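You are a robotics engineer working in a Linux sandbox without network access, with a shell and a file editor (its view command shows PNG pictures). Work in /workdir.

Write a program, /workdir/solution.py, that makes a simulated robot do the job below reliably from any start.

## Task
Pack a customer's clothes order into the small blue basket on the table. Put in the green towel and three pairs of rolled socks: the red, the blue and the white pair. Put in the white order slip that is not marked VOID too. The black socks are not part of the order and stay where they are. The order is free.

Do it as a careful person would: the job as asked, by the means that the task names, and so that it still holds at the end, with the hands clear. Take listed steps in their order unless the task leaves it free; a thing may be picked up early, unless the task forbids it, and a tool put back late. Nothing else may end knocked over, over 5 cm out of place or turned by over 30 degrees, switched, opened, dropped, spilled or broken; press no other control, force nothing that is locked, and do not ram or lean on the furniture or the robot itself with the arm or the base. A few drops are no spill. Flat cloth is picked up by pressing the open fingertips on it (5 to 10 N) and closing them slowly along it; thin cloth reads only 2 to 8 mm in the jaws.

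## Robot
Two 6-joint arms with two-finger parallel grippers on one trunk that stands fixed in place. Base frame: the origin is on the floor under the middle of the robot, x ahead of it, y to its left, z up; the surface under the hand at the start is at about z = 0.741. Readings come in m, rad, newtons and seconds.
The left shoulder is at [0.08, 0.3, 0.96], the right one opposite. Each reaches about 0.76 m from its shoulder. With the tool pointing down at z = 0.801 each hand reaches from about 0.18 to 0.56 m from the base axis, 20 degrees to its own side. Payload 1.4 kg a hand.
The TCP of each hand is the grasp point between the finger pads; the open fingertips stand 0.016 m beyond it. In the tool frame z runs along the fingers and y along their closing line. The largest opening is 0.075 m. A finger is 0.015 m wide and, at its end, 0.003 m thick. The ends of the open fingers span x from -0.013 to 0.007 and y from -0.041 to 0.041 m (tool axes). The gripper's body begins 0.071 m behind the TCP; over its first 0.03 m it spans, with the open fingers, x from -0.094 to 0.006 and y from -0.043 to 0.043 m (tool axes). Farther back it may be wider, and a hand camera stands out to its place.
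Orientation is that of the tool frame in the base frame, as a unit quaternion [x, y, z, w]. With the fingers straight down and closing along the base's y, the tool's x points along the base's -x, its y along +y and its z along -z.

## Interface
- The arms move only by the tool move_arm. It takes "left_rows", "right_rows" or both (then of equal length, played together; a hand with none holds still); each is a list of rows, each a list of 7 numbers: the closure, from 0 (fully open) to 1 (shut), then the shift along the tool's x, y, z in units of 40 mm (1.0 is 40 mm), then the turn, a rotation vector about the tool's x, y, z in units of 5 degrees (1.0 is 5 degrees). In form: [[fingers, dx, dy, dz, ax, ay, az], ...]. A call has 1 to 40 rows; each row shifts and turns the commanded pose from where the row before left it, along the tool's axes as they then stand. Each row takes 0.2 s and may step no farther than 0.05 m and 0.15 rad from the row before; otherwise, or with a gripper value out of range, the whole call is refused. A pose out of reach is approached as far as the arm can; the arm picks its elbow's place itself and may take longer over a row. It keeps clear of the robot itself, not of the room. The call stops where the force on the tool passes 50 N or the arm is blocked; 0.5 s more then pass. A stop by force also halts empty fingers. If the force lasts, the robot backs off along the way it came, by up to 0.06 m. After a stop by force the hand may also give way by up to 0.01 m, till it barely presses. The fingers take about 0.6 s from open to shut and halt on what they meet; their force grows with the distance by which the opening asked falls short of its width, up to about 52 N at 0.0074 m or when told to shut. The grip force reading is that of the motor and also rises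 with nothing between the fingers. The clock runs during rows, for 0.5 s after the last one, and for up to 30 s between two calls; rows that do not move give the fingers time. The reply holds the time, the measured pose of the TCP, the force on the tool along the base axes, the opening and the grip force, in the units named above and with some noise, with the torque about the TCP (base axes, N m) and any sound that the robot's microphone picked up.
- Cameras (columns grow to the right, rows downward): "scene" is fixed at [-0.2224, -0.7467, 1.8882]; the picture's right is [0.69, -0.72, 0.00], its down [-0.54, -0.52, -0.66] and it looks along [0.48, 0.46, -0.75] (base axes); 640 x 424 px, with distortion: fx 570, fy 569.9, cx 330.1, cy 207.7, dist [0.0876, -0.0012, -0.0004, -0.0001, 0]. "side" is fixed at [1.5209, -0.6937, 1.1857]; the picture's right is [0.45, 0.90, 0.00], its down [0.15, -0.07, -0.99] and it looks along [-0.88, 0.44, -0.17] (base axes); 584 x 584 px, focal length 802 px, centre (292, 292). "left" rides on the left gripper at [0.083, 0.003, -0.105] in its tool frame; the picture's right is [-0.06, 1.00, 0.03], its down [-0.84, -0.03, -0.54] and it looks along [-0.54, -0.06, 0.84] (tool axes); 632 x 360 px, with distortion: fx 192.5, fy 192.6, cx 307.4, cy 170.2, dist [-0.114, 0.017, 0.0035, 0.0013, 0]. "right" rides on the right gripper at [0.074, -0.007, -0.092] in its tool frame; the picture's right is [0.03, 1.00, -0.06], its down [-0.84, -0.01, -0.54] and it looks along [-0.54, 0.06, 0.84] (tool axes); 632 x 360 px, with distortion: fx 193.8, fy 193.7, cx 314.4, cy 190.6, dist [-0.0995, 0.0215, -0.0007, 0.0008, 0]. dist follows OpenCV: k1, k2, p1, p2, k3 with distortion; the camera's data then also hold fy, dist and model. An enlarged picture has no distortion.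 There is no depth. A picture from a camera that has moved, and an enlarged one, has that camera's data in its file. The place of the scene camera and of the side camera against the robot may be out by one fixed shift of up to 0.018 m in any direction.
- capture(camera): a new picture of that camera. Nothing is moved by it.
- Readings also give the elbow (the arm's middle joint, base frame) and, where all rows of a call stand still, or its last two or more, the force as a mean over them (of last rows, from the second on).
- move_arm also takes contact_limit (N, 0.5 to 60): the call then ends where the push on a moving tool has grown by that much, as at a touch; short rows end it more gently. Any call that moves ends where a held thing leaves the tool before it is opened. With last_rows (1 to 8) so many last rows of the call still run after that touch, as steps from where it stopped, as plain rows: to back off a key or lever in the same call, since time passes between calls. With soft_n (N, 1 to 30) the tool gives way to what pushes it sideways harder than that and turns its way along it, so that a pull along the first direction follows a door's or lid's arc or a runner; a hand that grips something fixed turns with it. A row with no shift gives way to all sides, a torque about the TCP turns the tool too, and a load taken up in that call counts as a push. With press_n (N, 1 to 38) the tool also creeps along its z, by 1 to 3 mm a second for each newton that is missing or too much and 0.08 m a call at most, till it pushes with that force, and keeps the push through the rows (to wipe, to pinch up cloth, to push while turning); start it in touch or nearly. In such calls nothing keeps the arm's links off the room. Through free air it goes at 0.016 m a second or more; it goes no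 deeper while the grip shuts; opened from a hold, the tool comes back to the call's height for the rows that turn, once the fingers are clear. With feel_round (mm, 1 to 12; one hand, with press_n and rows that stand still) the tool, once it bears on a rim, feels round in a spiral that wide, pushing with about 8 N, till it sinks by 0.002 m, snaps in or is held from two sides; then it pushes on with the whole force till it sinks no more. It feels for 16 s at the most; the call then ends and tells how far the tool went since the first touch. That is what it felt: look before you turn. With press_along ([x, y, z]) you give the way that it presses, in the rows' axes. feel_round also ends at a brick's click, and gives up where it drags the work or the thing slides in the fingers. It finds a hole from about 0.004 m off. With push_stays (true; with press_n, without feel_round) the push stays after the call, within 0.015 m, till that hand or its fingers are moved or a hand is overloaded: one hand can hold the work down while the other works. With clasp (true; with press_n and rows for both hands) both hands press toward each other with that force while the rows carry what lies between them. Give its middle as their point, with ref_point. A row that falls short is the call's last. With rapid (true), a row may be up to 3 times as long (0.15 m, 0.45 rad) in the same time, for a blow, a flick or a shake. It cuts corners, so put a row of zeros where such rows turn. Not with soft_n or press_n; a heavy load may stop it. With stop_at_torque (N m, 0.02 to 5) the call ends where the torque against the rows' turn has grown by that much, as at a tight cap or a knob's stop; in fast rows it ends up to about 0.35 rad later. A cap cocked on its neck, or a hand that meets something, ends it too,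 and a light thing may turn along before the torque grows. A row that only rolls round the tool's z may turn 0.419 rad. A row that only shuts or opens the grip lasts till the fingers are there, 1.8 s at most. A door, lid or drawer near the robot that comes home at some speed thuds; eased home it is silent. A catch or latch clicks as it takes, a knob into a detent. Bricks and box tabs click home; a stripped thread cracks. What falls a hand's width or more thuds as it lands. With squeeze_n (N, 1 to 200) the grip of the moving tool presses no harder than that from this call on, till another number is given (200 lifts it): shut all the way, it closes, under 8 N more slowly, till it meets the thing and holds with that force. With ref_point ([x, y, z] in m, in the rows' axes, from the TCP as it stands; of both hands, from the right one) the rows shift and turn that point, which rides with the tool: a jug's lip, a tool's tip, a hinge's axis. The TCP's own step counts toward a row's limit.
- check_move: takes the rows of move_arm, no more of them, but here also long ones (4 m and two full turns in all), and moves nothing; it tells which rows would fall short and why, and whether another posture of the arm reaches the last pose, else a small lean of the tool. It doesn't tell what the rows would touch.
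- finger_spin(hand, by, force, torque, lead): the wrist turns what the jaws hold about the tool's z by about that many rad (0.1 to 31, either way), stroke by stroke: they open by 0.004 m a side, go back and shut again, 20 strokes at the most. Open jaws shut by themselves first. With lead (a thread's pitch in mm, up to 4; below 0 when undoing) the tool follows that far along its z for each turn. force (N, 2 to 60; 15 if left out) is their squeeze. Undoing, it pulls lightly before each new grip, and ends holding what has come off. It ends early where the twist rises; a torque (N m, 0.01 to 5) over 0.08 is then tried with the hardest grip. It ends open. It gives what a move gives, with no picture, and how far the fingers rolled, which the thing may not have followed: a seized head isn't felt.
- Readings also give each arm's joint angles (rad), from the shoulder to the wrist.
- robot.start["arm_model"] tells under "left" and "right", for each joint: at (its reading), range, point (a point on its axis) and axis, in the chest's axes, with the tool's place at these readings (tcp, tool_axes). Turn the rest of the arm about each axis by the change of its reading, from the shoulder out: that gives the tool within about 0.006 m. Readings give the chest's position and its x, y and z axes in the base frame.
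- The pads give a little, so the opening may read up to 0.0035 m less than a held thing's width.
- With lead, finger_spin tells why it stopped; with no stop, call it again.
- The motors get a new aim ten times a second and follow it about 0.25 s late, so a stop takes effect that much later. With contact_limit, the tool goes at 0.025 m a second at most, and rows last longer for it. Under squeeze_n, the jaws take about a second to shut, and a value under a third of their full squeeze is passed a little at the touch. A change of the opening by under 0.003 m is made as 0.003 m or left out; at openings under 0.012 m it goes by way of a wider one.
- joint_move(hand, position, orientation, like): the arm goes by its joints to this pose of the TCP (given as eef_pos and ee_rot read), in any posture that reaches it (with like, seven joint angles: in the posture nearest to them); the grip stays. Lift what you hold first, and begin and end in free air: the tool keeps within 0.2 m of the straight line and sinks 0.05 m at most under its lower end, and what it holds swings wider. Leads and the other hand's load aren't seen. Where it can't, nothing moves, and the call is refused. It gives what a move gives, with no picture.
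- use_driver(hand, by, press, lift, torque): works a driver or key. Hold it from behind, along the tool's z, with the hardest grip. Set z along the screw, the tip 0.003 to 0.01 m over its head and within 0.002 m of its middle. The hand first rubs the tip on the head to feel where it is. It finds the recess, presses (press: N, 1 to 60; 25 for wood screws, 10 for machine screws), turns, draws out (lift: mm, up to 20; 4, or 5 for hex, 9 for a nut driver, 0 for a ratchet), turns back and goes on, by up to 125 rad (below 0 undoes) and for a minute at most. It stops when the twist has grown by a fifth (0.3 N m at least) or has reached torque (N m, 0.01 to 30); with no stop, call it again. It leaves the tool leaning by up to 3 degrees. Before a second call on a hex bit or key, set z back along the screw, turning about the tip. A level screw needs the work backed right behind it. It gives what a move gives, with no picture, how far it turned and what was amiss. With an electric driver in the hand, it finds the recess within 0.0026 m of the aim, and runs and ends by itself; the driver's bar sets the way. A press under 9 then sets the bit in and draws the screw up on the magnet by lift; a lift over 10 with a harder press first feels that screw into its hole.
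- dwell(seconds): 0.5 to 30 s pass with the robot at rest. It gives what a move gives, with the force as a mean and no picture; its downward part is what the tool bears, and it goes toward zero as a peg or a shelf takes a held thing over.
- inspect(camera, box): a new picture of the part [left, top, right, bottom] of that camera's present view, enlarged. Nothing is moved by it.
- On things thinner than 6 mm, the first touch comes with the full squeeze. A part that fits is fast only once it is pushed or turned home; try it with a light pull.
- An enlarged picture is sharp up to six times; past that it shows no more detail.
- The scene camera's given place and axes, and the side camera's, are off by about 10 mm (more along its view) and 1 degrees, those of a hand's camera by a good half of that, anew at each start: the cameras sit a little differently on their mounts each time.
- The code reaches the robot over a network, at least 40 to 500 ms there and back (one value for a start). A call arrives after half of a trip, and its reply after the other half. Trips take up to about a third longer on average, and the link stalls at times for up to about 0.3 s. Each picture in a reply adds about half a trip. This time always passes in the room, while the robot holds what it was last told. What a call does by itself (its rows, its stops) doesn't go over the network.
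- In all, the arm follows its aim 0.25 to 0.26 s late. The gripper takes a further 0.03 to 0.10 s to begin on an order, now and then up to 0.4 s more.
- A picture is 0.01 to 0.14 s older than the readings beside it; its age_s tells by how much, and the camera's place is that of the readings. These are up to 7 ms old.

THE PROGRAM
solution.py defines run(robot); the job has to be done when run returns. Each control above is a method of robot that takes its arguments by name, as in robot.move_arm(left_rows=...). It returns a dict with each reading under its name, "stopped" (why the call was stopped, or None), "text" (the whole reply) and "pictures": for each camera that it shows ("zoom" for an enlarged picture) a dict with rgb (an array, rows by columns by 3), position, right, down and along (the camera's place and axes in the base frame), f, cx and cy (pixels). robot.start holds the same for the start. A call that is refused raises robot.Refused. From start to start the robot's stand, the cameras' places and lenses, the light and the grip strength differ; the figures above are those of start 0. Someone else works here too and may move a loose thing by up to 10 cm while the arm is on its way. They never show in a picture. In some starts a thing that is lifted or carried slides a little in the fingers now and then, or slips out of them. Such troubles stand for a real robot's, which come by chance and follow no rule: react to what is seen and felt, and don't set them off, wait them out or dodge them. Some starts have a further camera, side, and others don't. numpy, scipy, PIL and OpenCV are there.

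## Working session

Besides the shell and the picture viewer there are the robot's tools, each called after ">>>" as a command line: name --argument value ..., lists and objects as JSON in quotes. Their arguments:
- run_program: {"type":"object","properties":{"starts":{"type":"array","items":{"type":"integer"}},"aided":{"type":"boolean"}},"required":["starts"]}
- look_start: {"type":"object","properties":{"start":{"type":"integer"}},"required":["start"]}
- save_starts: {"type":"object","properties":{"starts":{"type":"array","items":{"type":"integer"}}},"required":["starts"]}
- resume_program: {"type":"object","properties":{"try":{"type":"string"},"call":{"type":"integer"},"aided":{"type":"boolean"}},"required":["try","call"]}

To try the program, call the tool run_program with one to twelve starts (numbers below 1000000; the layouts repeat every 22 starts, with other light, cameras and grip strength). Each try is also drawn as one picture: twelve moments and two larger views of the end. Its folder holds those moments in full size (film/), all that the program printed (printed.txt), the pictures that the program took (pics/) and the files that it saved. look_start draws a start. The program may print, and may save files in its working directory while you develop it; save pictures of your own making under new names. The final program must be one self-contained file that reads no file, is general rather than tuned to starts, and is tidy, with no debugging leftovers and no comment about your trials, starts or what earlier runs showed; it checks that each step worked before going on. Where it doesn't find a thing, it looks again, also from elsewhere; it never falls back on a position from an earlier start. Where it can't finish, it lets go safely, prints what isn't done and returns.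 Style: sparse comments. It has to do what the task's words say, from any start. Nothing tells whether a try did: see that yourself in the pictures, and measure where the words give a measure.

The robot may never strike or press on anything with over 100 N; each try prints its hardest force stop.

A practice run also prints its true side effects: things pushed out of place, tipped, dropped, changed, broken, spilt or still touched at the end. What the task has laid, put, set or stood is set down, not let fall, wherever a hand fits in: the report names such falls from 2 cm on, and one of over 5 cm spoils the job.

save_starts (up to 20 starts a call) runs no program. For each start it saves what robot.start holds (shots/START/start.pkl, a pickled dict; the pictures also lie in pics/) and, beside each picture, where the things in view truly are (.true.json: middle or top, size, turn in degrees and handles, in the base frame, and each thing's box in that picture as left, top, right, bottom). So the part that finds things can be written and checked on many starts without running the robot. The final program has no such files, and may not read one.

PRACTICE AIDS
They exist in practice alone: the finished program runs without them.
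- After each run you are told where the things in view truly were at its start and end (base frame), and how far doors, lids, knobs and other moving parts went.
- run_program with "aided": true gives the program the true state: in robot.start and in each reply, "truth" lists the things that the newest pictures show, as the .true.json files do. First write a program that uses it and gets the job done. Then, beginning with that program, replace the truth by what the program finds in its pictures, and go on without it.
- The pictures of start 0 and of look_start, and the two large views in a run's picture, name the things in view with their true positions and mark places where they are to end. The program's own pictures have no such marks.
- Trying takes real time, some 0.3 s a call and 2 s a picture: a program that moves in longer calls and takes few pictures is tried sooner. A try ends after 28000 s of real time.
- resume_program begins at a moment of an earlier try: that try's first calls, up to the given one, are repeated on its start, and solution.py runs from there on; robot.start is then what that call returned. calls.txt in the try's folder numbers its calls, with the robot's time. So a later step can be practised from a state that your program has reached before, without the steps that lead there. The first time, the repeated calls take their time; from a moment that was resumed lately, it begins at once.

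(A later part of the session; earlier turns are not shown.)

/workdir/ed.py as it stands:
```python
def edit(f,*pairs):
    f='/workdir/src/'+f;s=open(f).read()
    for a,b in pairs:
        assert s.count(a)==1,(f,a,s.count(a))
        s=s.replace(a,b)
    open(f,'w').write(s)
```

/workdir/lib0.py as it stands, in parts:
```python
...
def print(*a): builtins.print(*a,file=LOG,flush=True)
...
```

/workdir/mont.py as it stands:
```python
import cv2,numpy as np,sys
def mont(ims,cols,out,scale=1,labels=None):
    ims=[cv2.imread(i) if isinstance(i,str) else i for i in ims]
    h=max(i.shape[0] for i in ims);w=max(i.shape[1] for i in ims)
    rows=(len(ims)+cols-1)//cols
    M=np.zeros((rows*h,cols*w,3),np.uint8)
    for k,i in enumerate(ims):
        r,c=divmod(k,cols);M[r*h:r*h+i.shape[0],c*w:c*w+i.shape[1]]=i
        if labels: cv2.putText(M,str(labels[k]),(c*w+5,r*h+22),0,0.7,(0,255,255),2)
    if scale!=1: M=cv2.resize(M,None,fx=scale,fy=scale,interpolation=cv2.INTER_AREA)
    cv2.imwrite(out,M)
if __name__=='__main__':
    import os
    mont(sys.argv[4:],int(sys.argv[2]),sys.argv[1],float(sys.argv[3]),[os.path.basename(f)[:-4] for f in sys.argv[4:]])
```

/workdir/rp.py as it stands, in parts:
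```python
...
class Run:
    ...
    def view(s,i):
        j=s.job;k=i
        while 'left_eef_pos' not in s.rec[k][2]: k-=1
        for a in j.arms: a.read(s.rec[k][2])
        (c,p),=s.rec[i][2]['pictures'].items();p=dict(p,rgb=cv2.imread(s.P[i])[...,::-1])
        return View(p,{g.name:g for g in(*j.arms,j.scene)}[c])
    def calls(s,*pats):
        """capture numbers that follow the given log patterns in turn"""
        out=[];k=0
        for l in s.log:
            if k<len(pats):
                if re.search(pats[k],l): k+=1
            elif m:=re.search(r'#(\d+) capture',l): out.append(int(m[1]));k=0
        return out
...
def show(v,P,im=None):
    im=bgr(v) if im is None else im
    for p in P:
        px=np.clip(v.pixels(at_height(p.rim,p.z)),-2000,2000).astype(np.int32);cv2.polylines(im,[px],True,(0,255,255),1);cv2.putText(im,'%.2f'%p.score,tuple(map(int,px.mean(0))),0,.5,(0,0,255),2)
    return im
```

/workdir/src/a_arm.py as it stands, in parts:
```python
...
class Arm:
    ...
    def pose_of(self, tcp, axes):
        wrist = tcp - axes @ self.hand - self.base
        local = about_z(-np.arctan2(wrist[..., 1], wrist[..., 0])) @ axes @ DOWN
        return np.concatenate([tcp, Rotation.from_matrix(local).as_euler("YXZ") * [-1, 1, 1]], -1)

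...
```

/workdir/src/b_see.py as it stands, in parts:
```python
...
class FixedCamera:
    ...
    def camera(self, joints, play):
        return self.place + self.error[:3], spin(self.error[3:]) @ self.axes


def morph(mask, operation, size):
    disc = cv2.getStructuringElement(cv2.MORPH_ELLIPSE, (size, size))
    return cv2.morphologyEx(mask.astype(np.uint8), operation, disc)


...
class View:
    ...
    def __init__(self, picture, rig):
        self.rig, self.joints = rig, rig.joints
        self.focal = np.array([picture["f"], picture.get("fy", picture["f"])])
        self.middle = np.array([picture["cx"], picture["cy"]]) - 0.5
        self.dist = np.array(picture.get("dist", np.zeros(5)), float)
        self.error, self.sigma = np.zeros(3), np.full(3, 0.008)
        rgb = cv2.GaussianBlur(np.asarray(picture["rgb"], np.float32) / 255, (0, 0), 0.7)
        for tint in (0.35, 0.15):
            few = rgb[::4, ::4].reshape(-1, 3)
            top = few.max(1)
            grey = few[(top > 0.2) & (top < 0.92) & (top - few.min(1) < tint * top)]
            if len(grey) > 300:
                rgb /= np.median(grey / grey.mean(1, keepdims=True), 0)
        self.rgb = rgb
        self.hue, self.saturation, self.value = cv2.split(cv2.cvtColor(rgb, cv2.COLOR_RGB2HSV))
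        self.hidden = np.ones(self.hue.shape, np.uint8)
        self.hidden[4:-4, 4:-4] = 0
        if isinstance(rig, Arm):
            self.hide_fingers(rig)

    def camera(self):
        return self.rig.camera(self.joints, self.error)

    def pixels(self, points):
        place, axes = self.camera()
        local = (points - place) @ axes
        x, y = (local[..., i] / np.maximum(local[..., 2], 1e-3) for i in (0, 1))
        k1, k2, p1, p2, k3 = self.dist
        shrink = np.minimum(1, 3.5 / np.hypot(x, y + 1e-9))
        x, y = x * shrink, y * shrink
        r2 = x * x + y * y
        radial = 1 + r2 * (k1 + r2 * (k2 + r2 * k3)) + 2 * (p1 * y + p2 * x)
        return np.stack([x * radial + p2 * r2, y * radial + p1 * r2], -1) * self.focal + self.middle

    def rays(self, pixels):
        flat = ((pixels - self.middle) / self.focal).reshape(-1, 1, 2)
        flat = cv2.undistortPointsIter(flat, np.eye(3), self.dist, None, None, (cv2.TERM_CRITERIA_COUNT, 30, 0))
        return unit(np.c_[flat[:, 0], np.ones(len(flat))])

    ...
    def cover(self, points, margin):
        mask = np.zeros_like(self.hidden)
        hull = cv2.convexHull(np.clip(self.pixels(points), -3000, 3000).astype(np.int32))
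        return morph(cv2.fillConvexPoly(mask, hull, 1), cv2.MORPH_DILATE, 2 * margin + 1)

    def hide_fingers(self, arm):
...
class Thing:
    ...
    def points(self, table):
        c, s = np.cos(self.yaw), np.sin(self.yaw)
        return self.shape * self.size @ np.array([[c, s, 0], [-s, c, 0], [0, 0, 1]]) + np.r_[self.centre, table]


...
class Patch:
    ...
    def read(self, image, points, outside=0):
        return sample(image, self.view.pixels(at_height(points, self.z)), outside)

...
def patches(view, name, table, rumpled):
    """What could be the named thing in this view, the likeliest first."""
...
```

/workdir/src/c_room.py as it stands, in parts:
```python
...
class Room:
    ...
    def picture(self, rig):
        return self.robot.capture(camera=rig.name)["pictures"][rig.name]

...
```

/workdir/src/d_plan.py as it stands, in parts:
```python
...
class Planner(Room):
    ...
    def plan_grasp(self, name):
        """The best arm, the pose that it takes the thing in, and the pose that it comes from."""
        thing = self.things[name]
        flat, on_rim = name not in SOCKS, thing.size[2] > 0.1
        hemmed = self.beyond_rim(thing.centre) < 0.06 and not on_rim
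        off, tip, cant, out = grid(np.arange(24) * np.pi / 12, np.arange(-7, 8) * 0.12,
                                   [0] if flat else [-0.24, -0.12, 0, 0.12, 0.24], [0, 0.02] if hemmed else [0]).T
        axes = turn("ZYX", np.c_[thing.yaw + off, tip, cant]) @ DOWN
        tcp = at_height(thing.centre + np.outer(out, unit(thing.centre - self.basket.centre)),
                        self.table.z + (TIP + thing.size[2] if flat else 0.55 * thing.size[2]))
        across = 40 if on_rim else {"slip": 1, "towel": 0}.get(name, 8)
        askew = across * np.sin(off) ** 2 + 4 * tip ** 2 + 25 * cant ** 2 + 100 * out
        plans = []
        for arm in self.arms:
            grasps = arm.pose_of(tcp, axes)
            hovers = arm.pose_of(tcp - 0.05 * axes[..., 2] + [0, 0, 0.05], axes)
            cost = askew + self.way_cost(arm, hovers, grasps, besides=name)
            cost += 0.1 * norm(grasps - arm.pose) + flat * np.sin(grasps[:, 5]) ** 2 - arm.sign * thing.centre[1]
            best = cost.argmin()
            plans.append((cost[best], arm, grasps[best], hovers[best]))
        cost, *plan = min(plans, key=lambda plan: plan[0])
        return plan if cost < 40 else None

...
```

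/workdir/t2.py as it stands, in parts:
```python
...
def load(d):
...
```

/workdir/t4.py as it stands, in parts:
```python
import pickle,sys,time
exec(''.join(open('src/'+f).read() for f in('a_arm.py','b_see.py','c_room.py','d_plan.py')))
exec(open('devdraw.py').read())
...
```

```bash
cd /workdir && cat src/e_job.py && cat src/z_dev.py && cat mk.sh ev.py lg.sh pv.py rp.py ed.py
```

```text
ORDER = {"slip": "order slip", "red": "red socks", "blue": "blue socks", "white": "white socks", "towel": "green towel"}


class Job(Planner):
    def __init__(self, robot):
        super().__init__(robot)
        self.packed, self.white_area = {}, 0.0

    @staticmethod
    def rest(arm):
        return np.r_[arm.base + [0.23, 0.12 * arm.sign, 0.07], 0, 0, -0.55 * arm.sign]

    def other(self, arm):
        return self.arms[arm is self.arms[0]]

    def lookouts(self, arm):
        """Poses that look into the basket and at the table on this arm's side."""
        (x, y), radius, s = self.basket.centre, self.basket.size[0], arm.sign
        near = self.basket.centre + 0.13 * unit(arm.base[:2] - self.basket.centre)
        return np.array([[*near, self.rim + 0.1, 0.3, 0, 0],
                         [x - 0.06, y + s * (radius + 0.17), self.rim + 0.04, 0, 0, 1.1 * s],
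                         [x - 0.05, y + s * (radius + 0.2), self.rim + 0.07, 0, 0, -1.2 * s]])

    def park(self, arm):
        if not arm.is_at(self.rest(arm), 0.03, 0.3):
            self.travel(arm, self.rest(arm))

    def look_from(self, arm, pose, besides=None):
        self.park(self.other(arm))
        arm.opening = OPEN
        self.travel(arm, pose, besides=besides)
        if arm.width < 0.9 * OPEN:
            arm.grip(OPEN)
        return self.look(arm)

    def survey(self):
        views = []
        for arm in self.arms:
            first = View(self.robot.start["pictures"][arm.name], arm)
            arm.move(self.rest(arm))
            picture = self.picture(arm)
            find_lens(arm, [first, View(picture, arm)])
            views.append(View(picture, arm))
        views.append(self.look(self.scene))
        if not self.find_basket(views):
            for arm in self.arms:
                arm.move(self.rest(arm) + [-0.04, 0.08 * arm.sign, 0.08, 0, 0, -0.7 * arm.sign])
            views += [self.look(rig) for rig in (*self.arms, self.scene)]
            if not self.find_basket(views):
                return False
        self.calibrate(views)
        views += [self.look_from(arm, pose) for arm in self.arms[::-1] for pose in self.lookouts(arm)]
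        self.calibrate(views)
        return True

    def search(self, name, near):
        """Looks for the thing on the table, from one place after another."""
        views, needed = [], 2 if name in ALIKE else 1
        for arm in sorted(self.arms, key=lambda arm: 0 if near is None else norm(near - arm.base[:2])):
            inside, outward, inward = self.lookouts(arm)
            for pose in (inward, self.rest(arm), inside, outward, inside + [0, 0, 0, 0, 0, 1.5 * arm.sign]):
                views.append(self.look_from(arm, pose))
                if len(views) == 2:
                    views.append(self.look(self.scene))
                if len(views) > 2 and self.locate(name, views, near, needed):
                    return True
        return bool(self.locate(name, views, None, 2))

    def approach(self, name, just_seen):
        """Hovers over the thing and looks, until the hand is where the newest look wants it."""
        plan = self.plan_grasp(name)
        for _ in range(4):
            if not plan:
                break
            arm, grasp, hover = plan
            view = self.look_from(arm, hover, name)
            if grasp[2] < self.rim and not self.locate(name, [view], grasp[:2]) and not just_seen:
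                break
            plan = self.plan_grasp(name)
            if plan and plan[0].is_at(plan[2], 0.06 if name == "towel" else 0.03, 0.5):
                return plan
        return None

    def pinch(self, arm, grasp, opening, force):
        """Presses the open fingertips on a flat thing and closes them slowly along it."""
        arm.opening = opening
        for height in (0.03, 0.015, -0.005):
            arm.move(grasp + height * UP, step=0.01)
        press = {"press_n": force, "press_along": (-arm.frame(arm.joints)[1][2]).tolist()} if force else {}
        for _ in range(3):
            arm.grip(min(arm.width, opening), wait=8, squeeze_n=200, **press)
            if arm.grip(0, step=0.005, wait=2, **press):
                break
        arm.move(arm.pose + 0.04 * UP, step=0.01)

    def take(self, name, attempt, arm, grasp, hover):
        if not arm.is_at(hover, 0.015, 0.1):
            arm.move(hover)
        if name in SOCKS:
            arm.move((grasp + hover) / 2, step=0.015)
            arm.lower(grasp)
            arm.grip(0, wait=3, squeeze_n=20)
        elif name == "slip":
            tilt = (0, 0, 0.025, -0.025)[attempt % 4]
            wide = 0.04 if attempt else 0.026
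            self.pinch(arm, grasp + [0, 0, 0, 0, tilt, 0], wide, 9 if attempt else 7)
        else:
            self.pinch(arm, grasp, OPEN, 8 if grasp[2] < self.rim else 0)
        arm.move(hover, step=0.015)

    def holds(self, arm, name):
        if arm.stopped:
            arm.grip(0, wait=3)
        return arm.width > {"slip": 0.0006, "towel": 0.0015}.get(name, 0.004)

    def let_go(self, arm, opening, above):
        arm.grip(opening, step=0.012)
        arm.move(arm.pose + 0.03 * UP, step=0.01)
        arm.move(above)

    def deliver(self, name, arm, grasp, hover):
        """Sets the held thing down in the basket, or back where it lay if the way in is barred."""
        if name in SOCKS:
            taken = [spot for other, spot in self.packed.items() if other in SOCKS]
            opening, load = OPEN, (0.005, 0.04)
            wish = (grasp[2] + FLOOR, opening, load, taken, len(SOCKS) - len(taken))
        elif name == "slip":
            opening, load = 0.035, (0.005, 0.05)
            wish = (grasp[2] + FLOOR + 0.05 * bool(self.packed), opening, load)
        else:
            opening, load = 0.05, (0.28 if name in self.rumpled else 0.17, 0.08)
            wish = (self.table.z + 0.11, opening, load)
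        for _ in range(5):
            plan = self.plan_place(arm, *wish)
            if not plan:
                break
            place, entry = plan
            arrived = self.travel(arm, entry, load, name)
            if not self.holds(arm, name):
                return
            if not arrived or self.basket_moved([self.look(self.scene), self.look(self.other(arm))]):
                continue
            if arm.lower(place + 0.03 * UP):
                arm.lower(place)
            if arm.pose[2] < place[2] + 0.06 or not self.holds(arm, name):
                return self.let_go(arm, opening, entry)
            arm.move(entry)
        self.travel(arm, hover, load, name)
        arm.lower(grasp)
        self.let_go(arm, opening, hover)

    def check_basket(self, name, arm, let_go_at):
        """Looks into the basket and notes whether the thing now lies in it."""
        view = self.look_from(arm, self.lookouts(arm)[0])
        self.basket_moved([view])
        before, self.white_area = self.white_area, self.in_basket(view, "white").sum() * CELL ** 2
        new = ALIKE.get(name) not in self.packed or self.beyond_rim(let_go_at) < -0.05 \
            or self.white_area > before + 0.0015
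        if name == "towel" and self.draped(view):
            new = False
        for thing in [*self.packed] + [name] * bool(new):
            plan = self.in_basket(view, thing)
            if plan.any():
                self.packed[thing] = peak(depth_in(plan)) - self.basket.centre

    def pack(self, name):
        near = None
        for attempt in range(7):
            lost = name not in self.things
            if lost and not self.search(name, near):
                return
            plan = self.approach(name, just_seen=lost)
            near = self.things[name].centre
            if not plan:
                del self.things[name]
                continue
            arm = plan[0]
            self.take(name, attempt, *plan)
            held = self.holds(arm, name)
            if held:
                del self.things[name]
                self.deliver(name, *plan)
            if name not in SOCKS:
                self.rumpled.add(name)
            if held:
                near = arm.pose[:2]
                self.check_basket(name, arm, near)
                if name in self.packed:
                    return


def run(robot):
    job = Job(robot)
    if job.survey():
        for name in ORDER:
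            job.pack(name)
        for arm in job.arms:
            job.park(arm)
    left = [label for name, label in ORDER.items() if name not in job.packed]
    print("Not packed: " + ", ".join(left) if left else "The order is packed.")


# ---- development harness
import pickle, time, traceback
np.set_printoptions(precision=3, suppress=True, linewidth=250)
class Dev:
    def __init__(s, robot):
        s.r = robot; s.start = robot.start; s.Refused = robot.Refused; s.f = open('log.txt', 'w'); s.rec = []; s.n = 0; s.depth = 0; s.T = {}; s.state = []
        s.keep('start', {}, robot.start); s.truth(robot.start)
    def log(s, *a): print('  ' * s.depth + ' '.join(str(x) for x in a), file=s.f, flush=True)
    def keep(s, name, k, o):
        o = dict(o); o['pictures'] = {c: {a: b for a, b in p.items() if a != 'rgb'} for c, p in o.get('pictures', {}).items()}
        s.rec.append((name, k, o))
    def truth(s, o):
        T = o.get('truth') or []
        for t in (T if isinstance(T, list) else T['things']):
            n = {'order slip': 'slip', 'green towel': 'towel', 'small basket': 'basket', 'rolled socks': 'sock'}.get(t['name'])
            if not n: continue
            c = np.array(t['centre']); old = s.T.setdefault(n, [])
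            if not any(norm(c - x) < 0.003 for x in (old if n == 'sock' else old[-1:])):
                old.append(c); s.log('      TRUE', n, c, {k: t[k] for k in ('lies_open', 'top_z', 'foot_top_z', 'turn') if k in t})
    def __getattr__(s, name):
        def call(**k):
            try: o = getattr(s.r, name)(**k)
            except s.Refused as e: s.log('REFUSED', e); raise
            s.n += 1; s.keep(name, k, o)
            if name == 'move_arm':
                h = 'left' if 'left_rows' in k else 'right'
                x = ' / '.join(l for l in o['text'].split('\n') if not l.startswith(('left', 'right', 'chest', 'time_s')))[:300]
                a = [a for a in JOB[0].arms if a.name == h][0]; a.read(o); p = a.pose
                if JOB[0].table: p[2] -= JOB[0].table.z
                s.log('#%d t%.0f' % (s.n, o['time_s']), h[0], 'n%d' % len(k[h + '_rows']), {q: v for q, v in k.items() if 'rows' not in q and q != 'press_along'} or '', p, 'w', o[h + '_gripper_width'], 'g', o[h + '_gripper_force'], 'F', o[h + '_ft_force'], ('STOP ' + o['stopped']) if o['stopped'] else '', x)
            else: s.log('#%d' % s.n, name, k)
            s.truth(o)
            return o
        return call
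JOB = []
def show(x):
    if isinstance(x, (Arm, FixedCamera, Thing)): return x.name
    if isinstance(x, View): return 'V' + x.rig.name[0]
    if isinstance(x, np.ndarray): return str(x) if x.size < 13 else 'arr'
    if isinstance(x, (list, tuple)): return '[' + ' '.join(show(y) for y in x[:4]) + ']'
    if isinstance(x, float): return '%.4g' % x
    return str(x)[:40]
QUIET = {'clearance', 'way_cost', 'look', 'basket_sightings', 'candidates', 'agree', 'clear_tangents', 'lookouts', 'rest', 'places', 'park', 'picture', 'other', 'beyond_rim', 'ring', 'fits', 'route', 'in_basket', 'look_from'}
def trace(dev):
    for cls in Job.__mro__[:-1]:
        for n, f in list(vars(cls).items()):
            if callable(f) and not n.startswith('_') and n not in QUIET and not isinstance(f, staticmethod):
                def w(self, *a, _f=f, _n=n, **k):
                    dev.log('>', _n, *map(show, a)); dev.depth += 1; t = time.process_time()
                    try: r = _f(self, *a, **k)
                    finally: dev.depth -= 1
                    x = ''
                    if _n == 'locate' and r: x = (self.things[a[0]].centre, '%.2f' % self.things[a[0]].yaw, 'e%.1f' % np.median(abs(np.concatenate(misfit(r, self.table)))), len(r))
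                    if _n == 'check_basket': x = str(self.packed).replace('array', '') + ' %.4f' % self.white_area
                    if _n == 'calibrate': x = ('%.3f' % self.table.z, self.basket.centre, self.basket.size, [np.degrees(q.error[:6]).round(1) for q in self.arms])
                    if _n == 'calibrate': dev.state = [(q.error, q.lens) for q in self.arms], self.scene.error, self.table.z, vars(self.basket).copy(), {q: vars(v).copy() for q, v in self.things.items()}
                    if (r is not None or x) and not (_n == 'travel' and r): dev.log('<', _n, '' if _n == 'locate' and r else show(r), x, '%.1fs' % (time.process_time() - t))
                    return r
                setattr(cls, n, w)
    init = Job.__init__
    def i(self, robot): JOB[:] = [self]; init(self, robot)
    Job.__init__ = i
_run = run
def run(robot):
    dev = Dev(robot); trace(dev)
    try: _run(dev)
    except Exception: dev.log(traceback.format_exc()); print(traceback.format_exc()[-400:])
    finally: pickle.dump((dev.rec, dev.state), open('rec.pkl', 'wb'))
#!/bin/bash
cd /workdir
if [ "$1" = final ]; then cat src/[a-x]_*.py > solution.py; else cat src/[a-z]_*.py "$@" > solution.py; fi
python3 -c "import ast;ast.parse(open('solution.py').read())" && wc -l solution.py
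"""notable events of runs"""
import sys,re
for d in sys.argv[1:]:
    s=d[5:].replace('start','')+':';nb=0
    for l in open(d+'/log.txt'):
        l=re.sub(' +',' ',l.strip());n=(re.match(r'#\d+',l) or [''])[0]
        if l.startswith('> pack'): s+=' ['+l.split()[2]+']'
        elif l.startswith('> take'): s+=' take'
        elif l.startswith('> search'): s+=' SEARCH'
        elif l.startswith('> locate') and '[' in s: s+='.'
        elif 'STOP' in l:
            if 'force on the tool changed' in l: s+=' c'
            else: s+=' '+n+' STOP('+l.split('hand):')[1].split(';')[0][:40]+')'
        elif 'TRUE basket' in l:
            nb+=1;s+=' BASKET'+l[11:33] if nb>1 else ''
        elif re.search('REFUSED|Traceback|out of reach|holds False|basket_moved True|draped True|travel False|DROP',l): s+=' '+n+' '+re.search('REFUSED.*|Traceback|out of reach|holds False|basket_moved True|draped True|travel False|DROP.*',l)[0].upper()[:80]
        if re.search('thud|sound',l): s+=' THUD'
    print(s)
#!/bin/bash
# lg.sh run from-regex to-regex
awk "/$2/{f=1} f{print} f&&/$3/&&!/$2/{exit}" runs/$1/log.txt | grep -vE "> (holds|plan_grasp|locate|choose)|< (holds True|approach)" | sed "s/  */ /g; s/the force on the tool changed.*/contact/; s/'//g; s/ 0\./ ./g; s/-0\./-./g; s/\[0\./[./g" | cut -c1-${4:-190}
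"""pv.py cols scale run:call[,call...] ...  -> v/a.png  (run like 008_start0)"""
import sys,glob,pickle,cv2,os
from mont import mont
def pics(d):
    d=d if d.startswith('runs/') else 'runs/'+d
    rec=pickle.load(open(d+'/rec.pkl','rb'))[0]
    F=[f for f in sorted(glob.glob(d+'/pics/*.png')) if not os.path.basename(f).startswith('000')]
    return dict(zip([i for i,r in enumerate(rec) if r[0] in('capture','inspect')],F))
if __name__=='__main__':
    ims=[];L=[]
    if os.path.exists('v/a.png'): os.remove('v/a.png')
    for a in sys.argv[3:]:
        d,c=a.split(':');P=pics(d)
        for i in c.split(','): ims.append(P[int(i)] if int(i)>0 else list(P.values())[int(i)]);L.append(d[9:]+':'+i)
    mont(ims,int(sys.argv[1]),'v/a.png',float(sys.argv[2]),L)
"""Rebuilds the views of a recorded run for offline tests."""
import pickle,sys,time,glob,os,re
exec(''.join(open(f).read() for f in sorted(glob.glob('/workdir/src/[a-x]_*.py'))))
exec(open('/workdir/devdraw.py').read())
from mont import mont
from pv import pics
np.set_printoptions(precision=3,suppress=True,linewidth=200)
class Rb: pass
class Run:
    def __init__(s,d):
        s.d=d=d if d.startswith('runs/') else 'runs/'+d
        s.rec,st=pickle.load(open(d+'/rec.pkl','rb'));s.P=pics(d);r=Rb();r.start=s.rec[0][2];s.job=j=Job(r)
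        s.log=open(d+'/log.txt').read().split('\n');s.name=d[5:].replace('start','')
        if not st: return
        for a,(e,l) in zip(j.arms,st[0]): a.error,a.lens=e,l
        j.scene.error=st[1];j.table=Table(st[2])
        def th(v):
            t=Thing(v['name'],v['first'][:2],v['first'][2]);t.error=v['error'];t.usual=v['usual'];return t
        j.basket=th(st[3]);j.things={n:th(v) for n,v in st[4].items()};s.things=dict(j.things)
    def view(s,i):
        j=s.job;k=i
        while 'left_eef_pos' not in s.rec[k][2]: k-=1
        for a in j.arms: a.read(s.rec[k][2])
        (c,p),=s.rec[i][2]['pictures'].items();p=dict(p,rgb=cv2.imread(s.P[i])[...,::-1])
        return View(p,{g.name:g for g in(*j.arms,j.scene)}[c])
    def calls(s,*pats):
        """capture numbers that follow the given log patterns in turn"""
        out=[];k=0
        for l in s.log:
            if k<len(pats):
                if re.search(pats[k],l): k+=1
            elif m:=re.search(r'#(\d+) capture',l): out.append(int(m[1]));k=0
        return out
def bgr(v): return (np.clip(v.rgb[...,::-1],0,1)*255).astype(np.uint8).copy()
def show(v,P,im=None):
    im=bgr(v) if im is None else im
    for p in P:
        px=np.clip(v.pixels(at_height(p.rim,p.z)),-2000,2000).astype(np.int32);cv2.polylines(im,[px],True,(0,255,255),1);cv2.putText(im,'%.2f'%p.score,tuple(map(int,px.mean(0))),0,.5,(0,0,255),2)
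    return im
def edit(f,*pairs):
    f='/workdir/src/'+f;s=open(f).read()
    for a,b in pairs:
        assert s.count(a)==1,(f,a,s.count(a))
        s=s.replace(a,b)
    open(f,'w').write(s)
```

```bash
cd /workdir && python3 ev.py runs/010_* && ./lg.sh 010_start104 "pack blue" "> take" 200
```

```text
010_100: [slip]. take #25 STOP( the held thing left the tool) [red]. take [blue]. take [white]. take [towel]. take c
010_101: [slip]. take #25 STOP( the held thing left the tool) [red]. take [blue]. take [white]. take [towel]. take c
010_102: [slip]. take c [red]. take [blue]. take [white]. take [towel]. take #95 STOP( the held thing left the tool) c c
010_103: [slip]. take #25 STOP( the held thing left the tool) c c [red]. take c [blue]. take [white]. take c [towel]. take c c
010_104: [slip]. SEARCH.. take c [red]. take c c [blue]. SEARCH.. take [white]. take c [towel]. take #112 STOP( the held thing left the tool) c
010_105: [slip]. take [red]. take [blue]. take [white]. take [towel]. take #95 STOP( the held thing left the tool) c
010_106: [slip]. take [red]. take [blue]. take [white]. take [towel]. take #95 STOP( the held thing left the tool) c
010_107: [slip]. take  HOLDS FALSE. take [red]. take [blue]. take BASKET [ 0.495 -0.06 0.748]  [white]. take [towel]. take #105 STOP( the held thing left the tool) #107 STOP( the held thing left the tool) c
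> pack blue
 > approach blue
 < plan_grasp [right [ .494 -.198 .694 -.089 .472 -1.378] [ .497 -.221 .788 -.114 .467 -1.322]] .2s
 > travel right [ .497 -.221 .788 -.114 .467 -1.322]
 #65 t180 r n32 [ .498 -.224 .131 -.103 .455 -1.303] w .0749 g .1 F [1.4, .5, 1.8] 
 #66 capture {camera: right}
 < locate [] .0s
 > search blue [ .494 -.198]
 > travel right [ .422 -.326 .936 . . 1.2 ]
 #67 t187 r n26 [ .421 -.327 .26 -.021 .014 1.193] w .0749 g .0 F [5.9, .7, 1.2] 
 #68 capture {camera: right}
 > travel right [ .29 -.42 1.03 . . .55]
 #69 t191 r n11 [ .289 -.421 .363 .09 .002 .59 ] w .0749 g .1 F [1.2, -.2, -1.7] 
 #70 capture {camera: right}
 #71 capture {camera: scene}
 < locate (array([ .492, -.197]), 1.65, e0.4, 1) .2s
 < search True .6s
 > approach blue
 < plan_grasp [right [ .492 -.197 .694 -.055 .477 -1.452] [ .494 -.22 .788 -.082 .474 -1.394]] .1s
 > travel right [ .494 -.22 .788 -.082 .474 -1.394]
 #72 t197 r n21 [ .495 -.224 .132 -.068 .465 -1.386] w .0749 g .2 F [-7.3, -.1, 1.9] 
 #73 capture {camera: right}
 < locate [] .0s
 < plan_grasp [right [ .492 -.197 .694 -.055 .477 -1.452] [ .494 -.22 .788 -.082 .474 -1.394]] .2s
 > take blue 1 right [ .492 -.197 .694 -.055 .477 -1.452] [ .494 -.22 .788 -.082 .474 -1.394]
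```

```bash
cd /workdir && cat > t9.py <<'E'
from rp import *
R=Run('010_start104');j=R.job
ims=[]
for c,n in ((66,'blue'),(R.calls('pack slip')[0],'slip')):
    v=R.view(c)
    P=patches(v,n,j.table.z,False)
    b=v.cover(j.basket.points(j.table.z),0)
    print(c,n,[(p.centre,round(p.score,2),p.read(b,p.rim).mean()) for p in P])
    place,axes=v.camera();loc=(j.basket.points(j.table.z)-place)@axes
    print(' behind',(loc[:,2]<0.001).mean(), 'lens',v.rig.lens, v.rig.lens_axes[:,2], v.focal,v.middle)
    im=show(v,P);im[b>0]=im[b>0]//2+np.array([0,0,100],np.uint8);ims.append(im)
cv2.imwrite('v/a.png',np.hstack(ims))
E
python3 t9.py; for d in shots/*; do python3 - "$d" <<'E'
import sys,pickle,numpy as np
from scipy.spatial.transform import Rotation as R
s=pickle.load(open(sys.argv[1]+'/start.pkl','rb'))
o=sys.argv[1][6:]
for h in('left','right'):
    p=s['pictures'][h];A=R.from_quat(s[h+'_ee_rot']).as_matrix()
    al=A.T@p['along'];ps=A.T@(np.array(p['position'])-s[h+'_eef_pos'])
    o+='  %s %.0f deg cy %.0f f %.0f pos %s'%(h[0],np.degrees(np.arctan2(-al[0],al[2])),p['cy'],p['f'],ps.round(3))
print(o)
E
done | sort -n | head -20
```

```text
66 blue [(array([ 0.494, -0.201]), np.float64(0.91), np.float32(1.0))]
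 behind 0.30092592592592593 lens [ 0.078 -0.015 -0.109] [-0.643  0.005  0.766] [286.5 286.3] [313.7 178.2]
20 slip []
 behind 0.25925925925925924 lens [ 0.078 -0.015 -0.109] [-0.643  0.005  0.766] [286.5 286.3] [313.7 178.2]
0  l 33 deg cy 170 f 192 pos [ 0.083  0.004 -0.104]  r 33 deg cy 191 f 194 pos [ 0.073 -0.007 -0.092]
1  l 36 deg cy 182 f 203 pos [ 0.082  0.007 -0.103]  r 39 deg cy 177 f 190 pos [ 0.087 -0.004 -0.105]
2  l 42 deg cy 183 f 179 pos [ 0.079  0.011 -0.102]  r 37 deg cy 175 f 199 pos [ 0.08  -0.001 -0.103]
3  l 33 deg cy 172 f 229 pos [ 0.084  0.004 -0.101]  r 34 deg cy 183 f 223 pos [ 0.084 -0.008 -0.101]
4  l 37 deg cy 188 f 239 pos [ 0.078  0.013 -0.104]  r 38 deg cy 176 f 174 pos [ 0.079 -0.006 -0.1  ]
5  l 41 deg cy 182 f 179 pos [ 0.08   0.007 -0.104]  r 42 deg cy 179 f 194 pos [ 0.086 -0.008 -0.103]
6  l 35 deg cy 172 f 167 pos [ 0.074  0.004 -0.094]  r 38 deg cy 181 f 197 pos [ 0.08  -0.014 -0.105]
7  l 33 deg cy 177 f 193 pos [ 0.078  0.012 -0.099]  r 33 deg cy 179 f 175 pos [ 0.079 -0.01  -0.102]
8  l 34 deg cy 191 f 180 pos [ 0.081  0.003 -0.099]  r 41 deg cy 171 f 191 pos [ 0.079 -0.003 -0.104]
9  l 40 deg cy 184 f 180 pos [ 0.081  0.008 -0.103]  r 40 deg cy 181 f 189 pos [ 0.08  -0.011 -0.102]
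10  l 37 deg cy 188 f 168 pos [ 0.077  0.006 -0.1  ]  r 36 deg cy 190 f 196 pos [ 0.075 -0.012 -0.1  ]
11  l 33 deg cy 184 f 210 pos [ 0.082  0.004 -0.1  ]  r 34 deg cy 169 f 199 pos [ 0.077 -0.003 -0.1  ]
12  l 33 deg cy 180 f 184 pos [ 0.08   0.011 -0.101]  r 36 deg cy 186 f 196 pos [ 0.077 -0.006 -0.101]
13  l 41 deg cy 183 f 225 pos [ 0.083  0.006 -0.103]  r 35 deg cy 178 f 202 pos [ 0.078 -0.009 -0.099]
14  l 40 deg cy 180 f 159 pos [ 0.078  0.001 -0.099]  r 39 deg cy 182 f 160 pos [ 0.084 -0.013 -0.102]
15  l 38 deg cy 183 f 168 pos [ 0.079  0.003 -0.098]  r 41 deg cy 176 f 162 pos [ 0.083 -0.002 -0.099]
16  l 35 deg cy 169 f 194 pos [ 0.083  0.007 -0.103]  r 36 deg cy 182 f 196 pos [ 0.078 -0.013 -0.104]
17  l 41 deg cy 182 f 185 pos [ 0.085  0.007 -0.102]  r 38 deg cy 172 f 187 pos [ 0.078 -0.003 -0.103]
18  l 42 deg cy 178 f 183 pos [ 0.079  0.002 -0.099]  r 41 deg cy 182 f 208 pos [ 0.077 -0.006 -0.101]
19  l 35 deg cy 182 f 167 pos [ 0.086  0.012 -0.101]  r 34 deg cy 181 f 168 pos [ 0.081 -0.007 -0.103]
```

View /workdir/v/a.png

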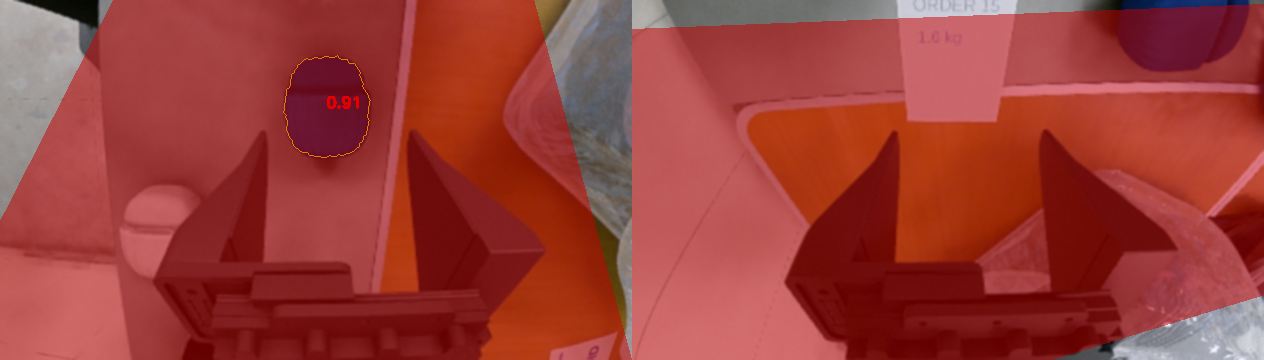

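```bash
cd /workdir && ./lg.sh 010_start100 "take slip" "> deliver" 230; ./lg.sh 010_start107 "take slip" "> deliver" 200;  ./lg.sh 010_start107 "take towel" "> deliver" 200; python3 - <<'E'
import pickle,glob
for d in ['runs/010_start104','runs/010_start100','runs/010_start101']:
    s=pickle.load(open(d+'/rec.pkl','rb'))[0][0][2]
    for h,p in s['pictures'].items(): print(h,p['f'],p.get('dist'),p.get('model'))
import numpy as np
F=[]
for d in glob.glob('shots/*'):
    s=pickle.load(open(d+'/start.pkl','rb'))
    for h in('left','right'):
        p=s['pictures'][h];F.append((round(p['f']),p.get('dist'),p.get('model'),p['rgb'].shape))
F.sort(key=lambda x:x[0])
for f in F[::8]+F[-3:]: print(f)
E
```

```text
 > take slip 0 right [ .482 -.518 .758 -. . .119] [ .482 -.518 .858 -. . .119]
 > pinch right [ .482 -.518 .758 . . .119] .026 7
 #21 t55 r n8 [ .48 -.516 .053 -. -.003 .106] w .0264 g .0 F [-8.1, 3.4, .6] 
 #22 t56 r n3 [ .48 -.518 .028 -.012 .002 .112] w .0264 g .0 F [-3.8, 2.4, 1.0] 
 #23 t57 r n2 [ .485 -.52 .019 .009 .002 .112] w .0264 g .1 F [9.1, -5.2, 3.9] 
 #24 t60 r n8 {squeeze_n: 200, press_n: 7} [ .485 -.519 .018 .009 .002 .113] w .0264 g .1 F [1.1, -.8, 8.7] 
 #25 t62 r n10 {press_n: 7} [ .484 -.519 .021 .001 .008 .112] w .0059 g .1 F [2.4, -1.5, .2] STOP stopped in row 8 (right hand): the held thing left the tool; the commanded pose is now the measured one stopped in row 8 (right hand
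 TRUE slip [ .479 -.514 .751] {lies_open: .8, top_z: .78}
 #26 t65 r n8 {squeeze_n: 200, press_n: 7} [ .487 -.521 .018 .02 .006 .112] w .0059 g .2 F [.5, -.3, 6.3] 
 TRUE slip [ .483 -.516 .752] {lies_open: .75, top_z: .78}
 #27 t67 r n2 {press_n: 7} [ .488 -.521 .018 .022 .006 .112] w .0017 g 52.7 F [.6, -.4, 8.9] 
 #28 t68 r n5 [ .483 -.518 .025 -.001 .007 .107] w .0017 g 52.0 F [.4, .1, -2.0] 
 TRUE slip [ .48 -.513 .756] {lies_open: .7, top_z: .788}
 #29 t71 r n7 [ .481 -.517 .113 .032 .003 .107] w .0017 g 51.8 F [-7.2, 4.9, -1.7] 
 TRUE slip [ .477 -.513 .845] {lies_open: .71, top_z: .875}
 > deliver slip right [ .482 -.518 .758 -. . .119] [ .482 -.518 .858 -. . .119]
 > take slip 0 right [ .556 -.451 .665 .231 .067 .279] [ .545 -.451 .764 .23 .069 .286]
 > pinch right [ .556 -.451 .665 .231 .067 .279] .026 7
 #21 t59 r n8 [ .557 -.45 .047 .23 .072 .278] w .0262 g .0 F [-7.5, 2.5, 2.1] 
 #22 t60 r n2 [ .556 -.451 .033 .228 .072 .279] w .0262 g .0 F [-2.7, 1.3, 1.1] 
 #23 t62 r n3 [ .564 -.452 .021 .249 .065 .278] w .0262 g .5 F [.2, .0, 3.1] 
 TRUE slip [ .562 -.451 .652] {lies_open: 1.0, top_z: .652}
 #24 t64 r n8 {squeeze_n: 200, press_n: 7} [ .568 -.455 .02 .264 .066 .279] w .0262 g .2 F [-10.7, 3.0, 10.1] 
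 TRUE slip [ .567 -.453 .652] {lies_open: 1.0, top_z: .652}
 #25 t68 r n10 {press_n: 7} [ .578 -.457 .019 .3 .07 .28 ] w .0 g 44.0 F [-6.2, 2.1, 10.3] 
 TRUE slip [ .578 -.468 .652] {lies_open: 1.0, top_z: .653}
 #26 t70 r n5 [ .565 -.453 .022 .258 .071 .285] w .0 g 44.2 F [5.1, -1.0, -.9] 
 TRUE slip [ .562 -.463 .652] {lies_open: 1.0, top_z: .653}
 #27 t72 r n7 [ .539 -.447 .109 .192 .069 .293] w .0 g 44.2 F [-1.5, .6, -2.0] 
 TRUE slip [ .557 -.461 .653] {lies_open: 1.0, top_z: .654}
 < holds False .0s
 > approach slip
 < plan_grasp [right [ .556 -.451 .665 .231 .067 .279] [ .545 -.451 .764 .23 .069 .286]] .0s
 > travel right [ .545 -.451 .764 .23 .069 .286]
 #28 t74 r n1 [ .545 -.453 .118 .232 .067 .293] w .0747 g .1 F [4.5, -1.0, -.6] 
 #29 capture {camera: right}
 < locate (array([ .555, -.463]), .03, e2.6, 1) .1s
 < plan_grasp [right [ .555 -.463 .665 .239 .021 .087] [ .543 -.46 .764 .239 .022 .089]] .0s
 > take slip 1 right [ .555 -.463 .665 .239 .021 .087] [ .543 -.46 .764 .239 .022 .089]
 #30 t76 r n3 [ .544 -.46 .118 .245 .025 .103] w .0747 g .0 F [4.9, -2.5, -.2] 
 > pinch right [ .555 -.463 .665 .239 .021 .087] .04 9
 #31 t79 r n8 [ .556 -.465 .053 .241 .023 .091] w .0398 g .1 F [-9.1, 2.6, 2.1] 
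 #32 t80 r n3 [ .558 -.465 .035 .255 .023 .09 ] w .0398 g .1 F [.3, .9, 1.5] 
 #33 t82 r n3 [ .558 -.464 .021 .249 .022 .09 ] w .0398 g .1 F [-5.7, 2.3, 6.0] 
 TRUE slip [ .561 -.463 .652] {lies_open: 1.0, top_z: .653}
 #34 t84 r n8 {squeeze_n: 200, press_n: 9} [ .565 -.467 .02 .27 .022 .09 ] w .0398 g .6 F [-6.2, 1.6, 9.6] 
 TRUE slip [ .569 -.465 .652] {lies_open: 1.0, top_z: .653}
 #35 t89 r n14 {press_n: 9} [ .58 -.471 .019 .316 .026 .092] w .0015 g 57.1 F [-6.6, 2.0, 13.1] 
 TRUE slip [ .584 -.469 .658] {lies_open: .68, top_z: .679}
 #36 t91 r n5 [ .57 -.467 .021 .288 .026 .091] w .0015 g 57.4 F [-.9, .1, 1.9] 
 TRUE slip [ .573 -.465 .658] {lies_open: .67, top_z: .68}
 #37 t93 r n7 [ .532 -.457 .102 .174 .019 .097] w .0015 g 57.3 F [1.5, -.8, -.2] 
 TRUE slip [ .534 -.453 .735] {lies_open: .68, top_z: .765}
 > deliver slip right [ .555 -.463 .665 .239 .021 .087] [ .543 -.46 .764 .239 .022 .089]
 > take towel 0 left [ .464 .273 .674 -. . -.099] [ .464 .273 .774 -. . -.099]
 > pinch left [ .464 .273 .674 -. . -.099] .075 8
 #101 t298 l n8 [ .467 .272 .056 .01 .001 -.112] w .075 g .0 F [-3.0, 1.5, 1.8] 
 #102 t300 l n2 [ .462 .272 .039 -.005 .003 -.101] w .075 g .0 F [-6.8, 2.2, 3.6] 
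 #103 t301 l n2 [ .462 .273 .025 -.017 .001 -.102] w .075 g .0 F [-6.1, .7, 4.6] 
 #104 t304 l n8 {squeeze_n: 200, press_n: 8} [ .462 .273 .022 -.025 .001 -.101] w .075 g .1 F [-4.3, .2, 10.7] 
 #105 t310 l n30 {press_n: 8} [ .466 .274 .027 -.031 .005 -.105] w .0232 g 1.0 F [1.4, -.6, 1.6] STOP stopped in row 20 (left hand): the held thing left the tool; the commanded pose is now the measure
 TRUE towel [.469 .275 .657] {lies_open: .43, top_z: .686}
 #106 t313 l n8 {squeeze_n: 200, press_n: 8} [ .467 .274 .023 -.037 .007 -.105] w .0232 g .2 F [-4.6, .4, 9.4] 
 #107 t315 l n8 {press_n: 8} [ .469 .275 .027 -.045 .011 -.104] w .0118 g 8.4 F [2.5, -.1, .8] STOP stopped in row 4 (left hand): the held thing left the tool; the commanded pose is now the measured o
 #108 t317 l n8 {squeeze_n: 200, press_n: 8} [ .471 .275 .024 -.047 .013 -.104] w .0118 g 8.4 F [-4.8, .7, 8.4] 
 #109 t320 l n4 {press_n: 8} [ .471 .276 .023 -.051 .015 -.105] w .0085 g 57.3 F [-4.6, .5, 9.9] 
 #110 t322 l n5 [ .468 .276 .033 -.041 .015 -.109] w .0085 g 56.6 F [3.7, -.3, -3.0] 
 TRUE towel [.471 .276 .659] {lies_open: .39, top_z: .693}
 #111 t324 l n7 [ .465 .274 .124 -.002 . -.116] w .0085 g 56.9 F [8.3, -.6, -3.1] 
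 TRUE towel [.469 .274 .702] {lies_open: .18, top_z: .785}
 > deliver towel left [ .464 .273 .674 -. . -.099] [ .464 .273 .774 -. . -.099]
scene 581.5 [ 0.0918 -0.0196  0.0003  0.0003  0.    ] radial
right 286.5 [-0.0672 -0.0061  0.0014  0.0004  0.    ] radial
left 189.0 [-0.0987  0.0209  0.0001 -0.0007  0.    ] radial
side 794.1 None None
scene 558.8 [ 0.0936 -0.0178  0.0002  0.0011  0.    ] radial
right 185.8 [-0.0985  0.0264  0.0011 -0.0013  0.    ] radial
left 193.4 [-0.1153  0.0306 -0.0015  0.0008  0.    ] radial
side 542.7 None None
scene 570.0 [ 0.0807 -0.0274 -0.0014 -0.0013  0.    ] radial
right 218.2 [-0.1188  0.0428  0.0006 -0.0007  0.    ] radial
left 194.3 [-0.0762  0.0093  0.0016 -0.0009  0.    ] radial
side 802.3 None None
(156, array([-0.0586,  0.0127,  0.    , -0.0003,  0.    ]), 'radial', (360, 632, 3))
(168, array([-0.0869,  0.0179, -0.0001, -0.0009,  0.    ]), 'radial', (360, 632, 3))
(179, array([-0.1189,  0.0195,  0.0004, -0.0004,  0.    ]), 'radial', (360, 632, 3))
(183, array([-0.0639,  0.0214, -0.0013,  0.0012,  0.    ]), 'radial', (360, 632, 3))
(189, array([-0.109 ,  0.0259,  0.0003,  0.0004,  0.    ]), 'radial', (360, 632, 3))
(192, array([-0.114 ,  0.0303,  0.0003,  0.0003,  0.    ]), 'radial', (360, 632, 3))
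(196, array([-0.1099,  0.0322,  0.001 ,  0.0005,  0.    ]), 'radial', (360, 632, 3))
(198, array([-0.1141,  0.0347,  0.0003,  0.0008,  0.    ]), 'radial', (360, 632, 3))
(208, array([-0.1171,  0.0384,  0.    , -0.0003,  0.    ]), 'radial', (360, 632, 3))
(223, array([-0.0799,  0.0044,  0.    , -0.0015,  0.    ]), 'radial', (360, 632, 3))
(239, array([-0.0995,  0.0084, -0.0005,  0.0003,  0.    ]), 'radial', (360, 632, 3))
(245, array([-0.0589, -0.0008, -0.0006, -0.0016,  0.    ]), 'radial', (360, 632, 3))
(247, array([-0.0529, -0.0025, -0.0007, -0.0006,  0.    ]), 'radial', (360, 632, 3))
```

```bash
cd /workdir && python3 - <<'E'
from ed import edit
edit('b_see.py',
('''        self.error, self.sigma = np.zeros(3), np.full(3, 0.008)
''','''        self.widest = np.tan(np.arccos(self.rays(np.zeros((1, 2)))[0, 2]))
        self.error, self.sigma = np.zeros(3), np.full(3, 0.008)
'''),
('''        shrink = np.minimum(1, 3.5 / np.hypot(x, y + 1e-9))
        x, y = x * shrink, y * shrink
        r2 = x * x + y * y
        radial = 1 + r2 * (k1 + r2 * (k2 + r2 * k3)) + 2 * (p1 * y + p2 * x)
        return np.stack([x * radial + p2 * r2, y * radial + p1 * r2], -1) * self.focal + self.middle
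''','''        # The lens model holds only out to the picture's corners.
        beyond = np.maximum(np.hypot(x, y) / self.widest, 1)
        x, y = x / beyond, y / beyond
        r2 = x * x + y * y
        radial = 1 + r2 * (k1 + r2 * (k2 + r2 * k3)) + 2 * (p1 * y + p2 * x)
        flat = np.stack([x * radial + p2 * r2, y * radial + p1 * r2], -1)
        return flat * beyond[..., None] * self.focal + self.middle
'''),
('''        mask = np.zeros_like(self.hidden)
        hull = cv2.convexHull(np.clip(self.pixels(points), -3000, 3000).astype(np.int32))
        return morph(cv2.fillConvexPoly(mask, hull, 1), cv2.MORPH_DILATE, 2 * margin + 1)
''','''        """The mask of the points' hull, as far as it lies in front of the camera."""
        place, axes = self.camera()
        depth = (points - place) @ axes[:, 2:] - 0.01
        seen = depth[:, 0] > 0
        part = depth[seen, None] / (depth[seen, None] - depth[~seen])
        cuts = points[seen, None] * (1 - part) + points[~seen] * part
        mask = np.zeros_like(self.hidden)
        if seen.any():
            corners = self.pixels(np.r_[points[seen], cuts.reshape(-1, 3)])
            cv2.fillConvexPoly(mask, cv2.convexHull(corners.astype(np.int32)), 1)
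        return morph(mask, cv2.MORPH_DILATE, 2 * margin + 1)
'''))
edit('d_plan.py',
('''        plans = []
        for arm in self.arms:
            grasps = arm.pose_of(tcp, axes)
            hovers = arm.pose_of(tcp - 0.05 * axes[..., 2] + [0, 0, 0.05], axes)
''','''        # Hovering a little to the camera's side brings the whole thing into its picture.
        aside = np.clip(0.025 - 0.05 * axes[:, 2:, 0], 0, 0.045) * axes[..., 0]
        plans = []
        for arm in self.arms:
            grasps = arm.pose_of(tcp, axes)
            hovers = arm.pose_of(tcp + aside - 0.05 * axes[..., 2] + [0, 0, 0.055], axes)
'''))
E
python3 t9.py; cat t4.py | head -60
```

```text
66 blue [(array([ 0.494, -0.201]), np.float64(0.91), np.float32(0.0))]
 behind 0.30092592592592593 lens [ 0.078 -0.015 -0.109] [-0.643  0.005  0.766] [286.5 286.3] [313.7 178.2]
20 slip []
 behind 0.25925925925925924 lens [ 0.078 -0.015 -0.109] [-0.643  0.005  0.766] [286.5 286.3] [313.7 178.2]
import pickle,sys,time
exec(''.join(open('src/'+f).read() for f in('a_arm.py','b_see.py','c_room.py','d_plan.py')))
exec(open('devdraw.py').read())
from tr import truth
np.set_printoptions(precision=2,suppress=True,linewidth=200)
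class Rb: pass
def mk(i):
    r=Rb();r.start=pickle.load(open(f'shots/{i}/start.pkl','rb'));p=Planner(r);T=tru(truth(i))
    b=T['basket'];p.table=Table(b['foot_top_z'][0]);p.basket=Thing('basket',b['centre'][:2]);p.basket.usual=np.array([b['size'][0]/2,b['size'][0]/2,b['size'][2]])
    for n,t in T.items():
        if n!='basket': p.things[n]=Thing(n,t['centre'][:2],np.pi/2 if n in SOCKS else 0)
    return p
if __name__=='__main__':
  for i in map(int,sys.argv[1:]):
    p=mk(i);t=time.time();print(i,end='')
    for n in('slip',*SOCKS,'towel'):
        a,g,h=p.plan_grasp(n);print(' ',n,a.name[0],g[3:],end='')
    print(' t%.1f'%(time.time()-t));taken=[]
    for k in (3,2,1):
        P,E=p.plan_place(p.arms[0],p.table.z+.033,OPEN,(.005,.04),taken,k);taken.append(P[:2]-p.basket.centre);print('  ',(1000*(P[:3]-np.r_[p.basket.centre,p.table.z])).round(),P[3:],'%.3f'%p.clearance(p.arms[0],p.arms[0].path([E,P])).min(),end='')
    for l in ((.17,.08),(.28,.08)):
        P,E=p.plan_place(p.arms[1],p.table.z+.11,.05,l);print('  T',(1000*(P[:2]-p.basket.centre)).round(),P[3:],'%.2f'%(E[2]-p.rim),end='')
    print()
```

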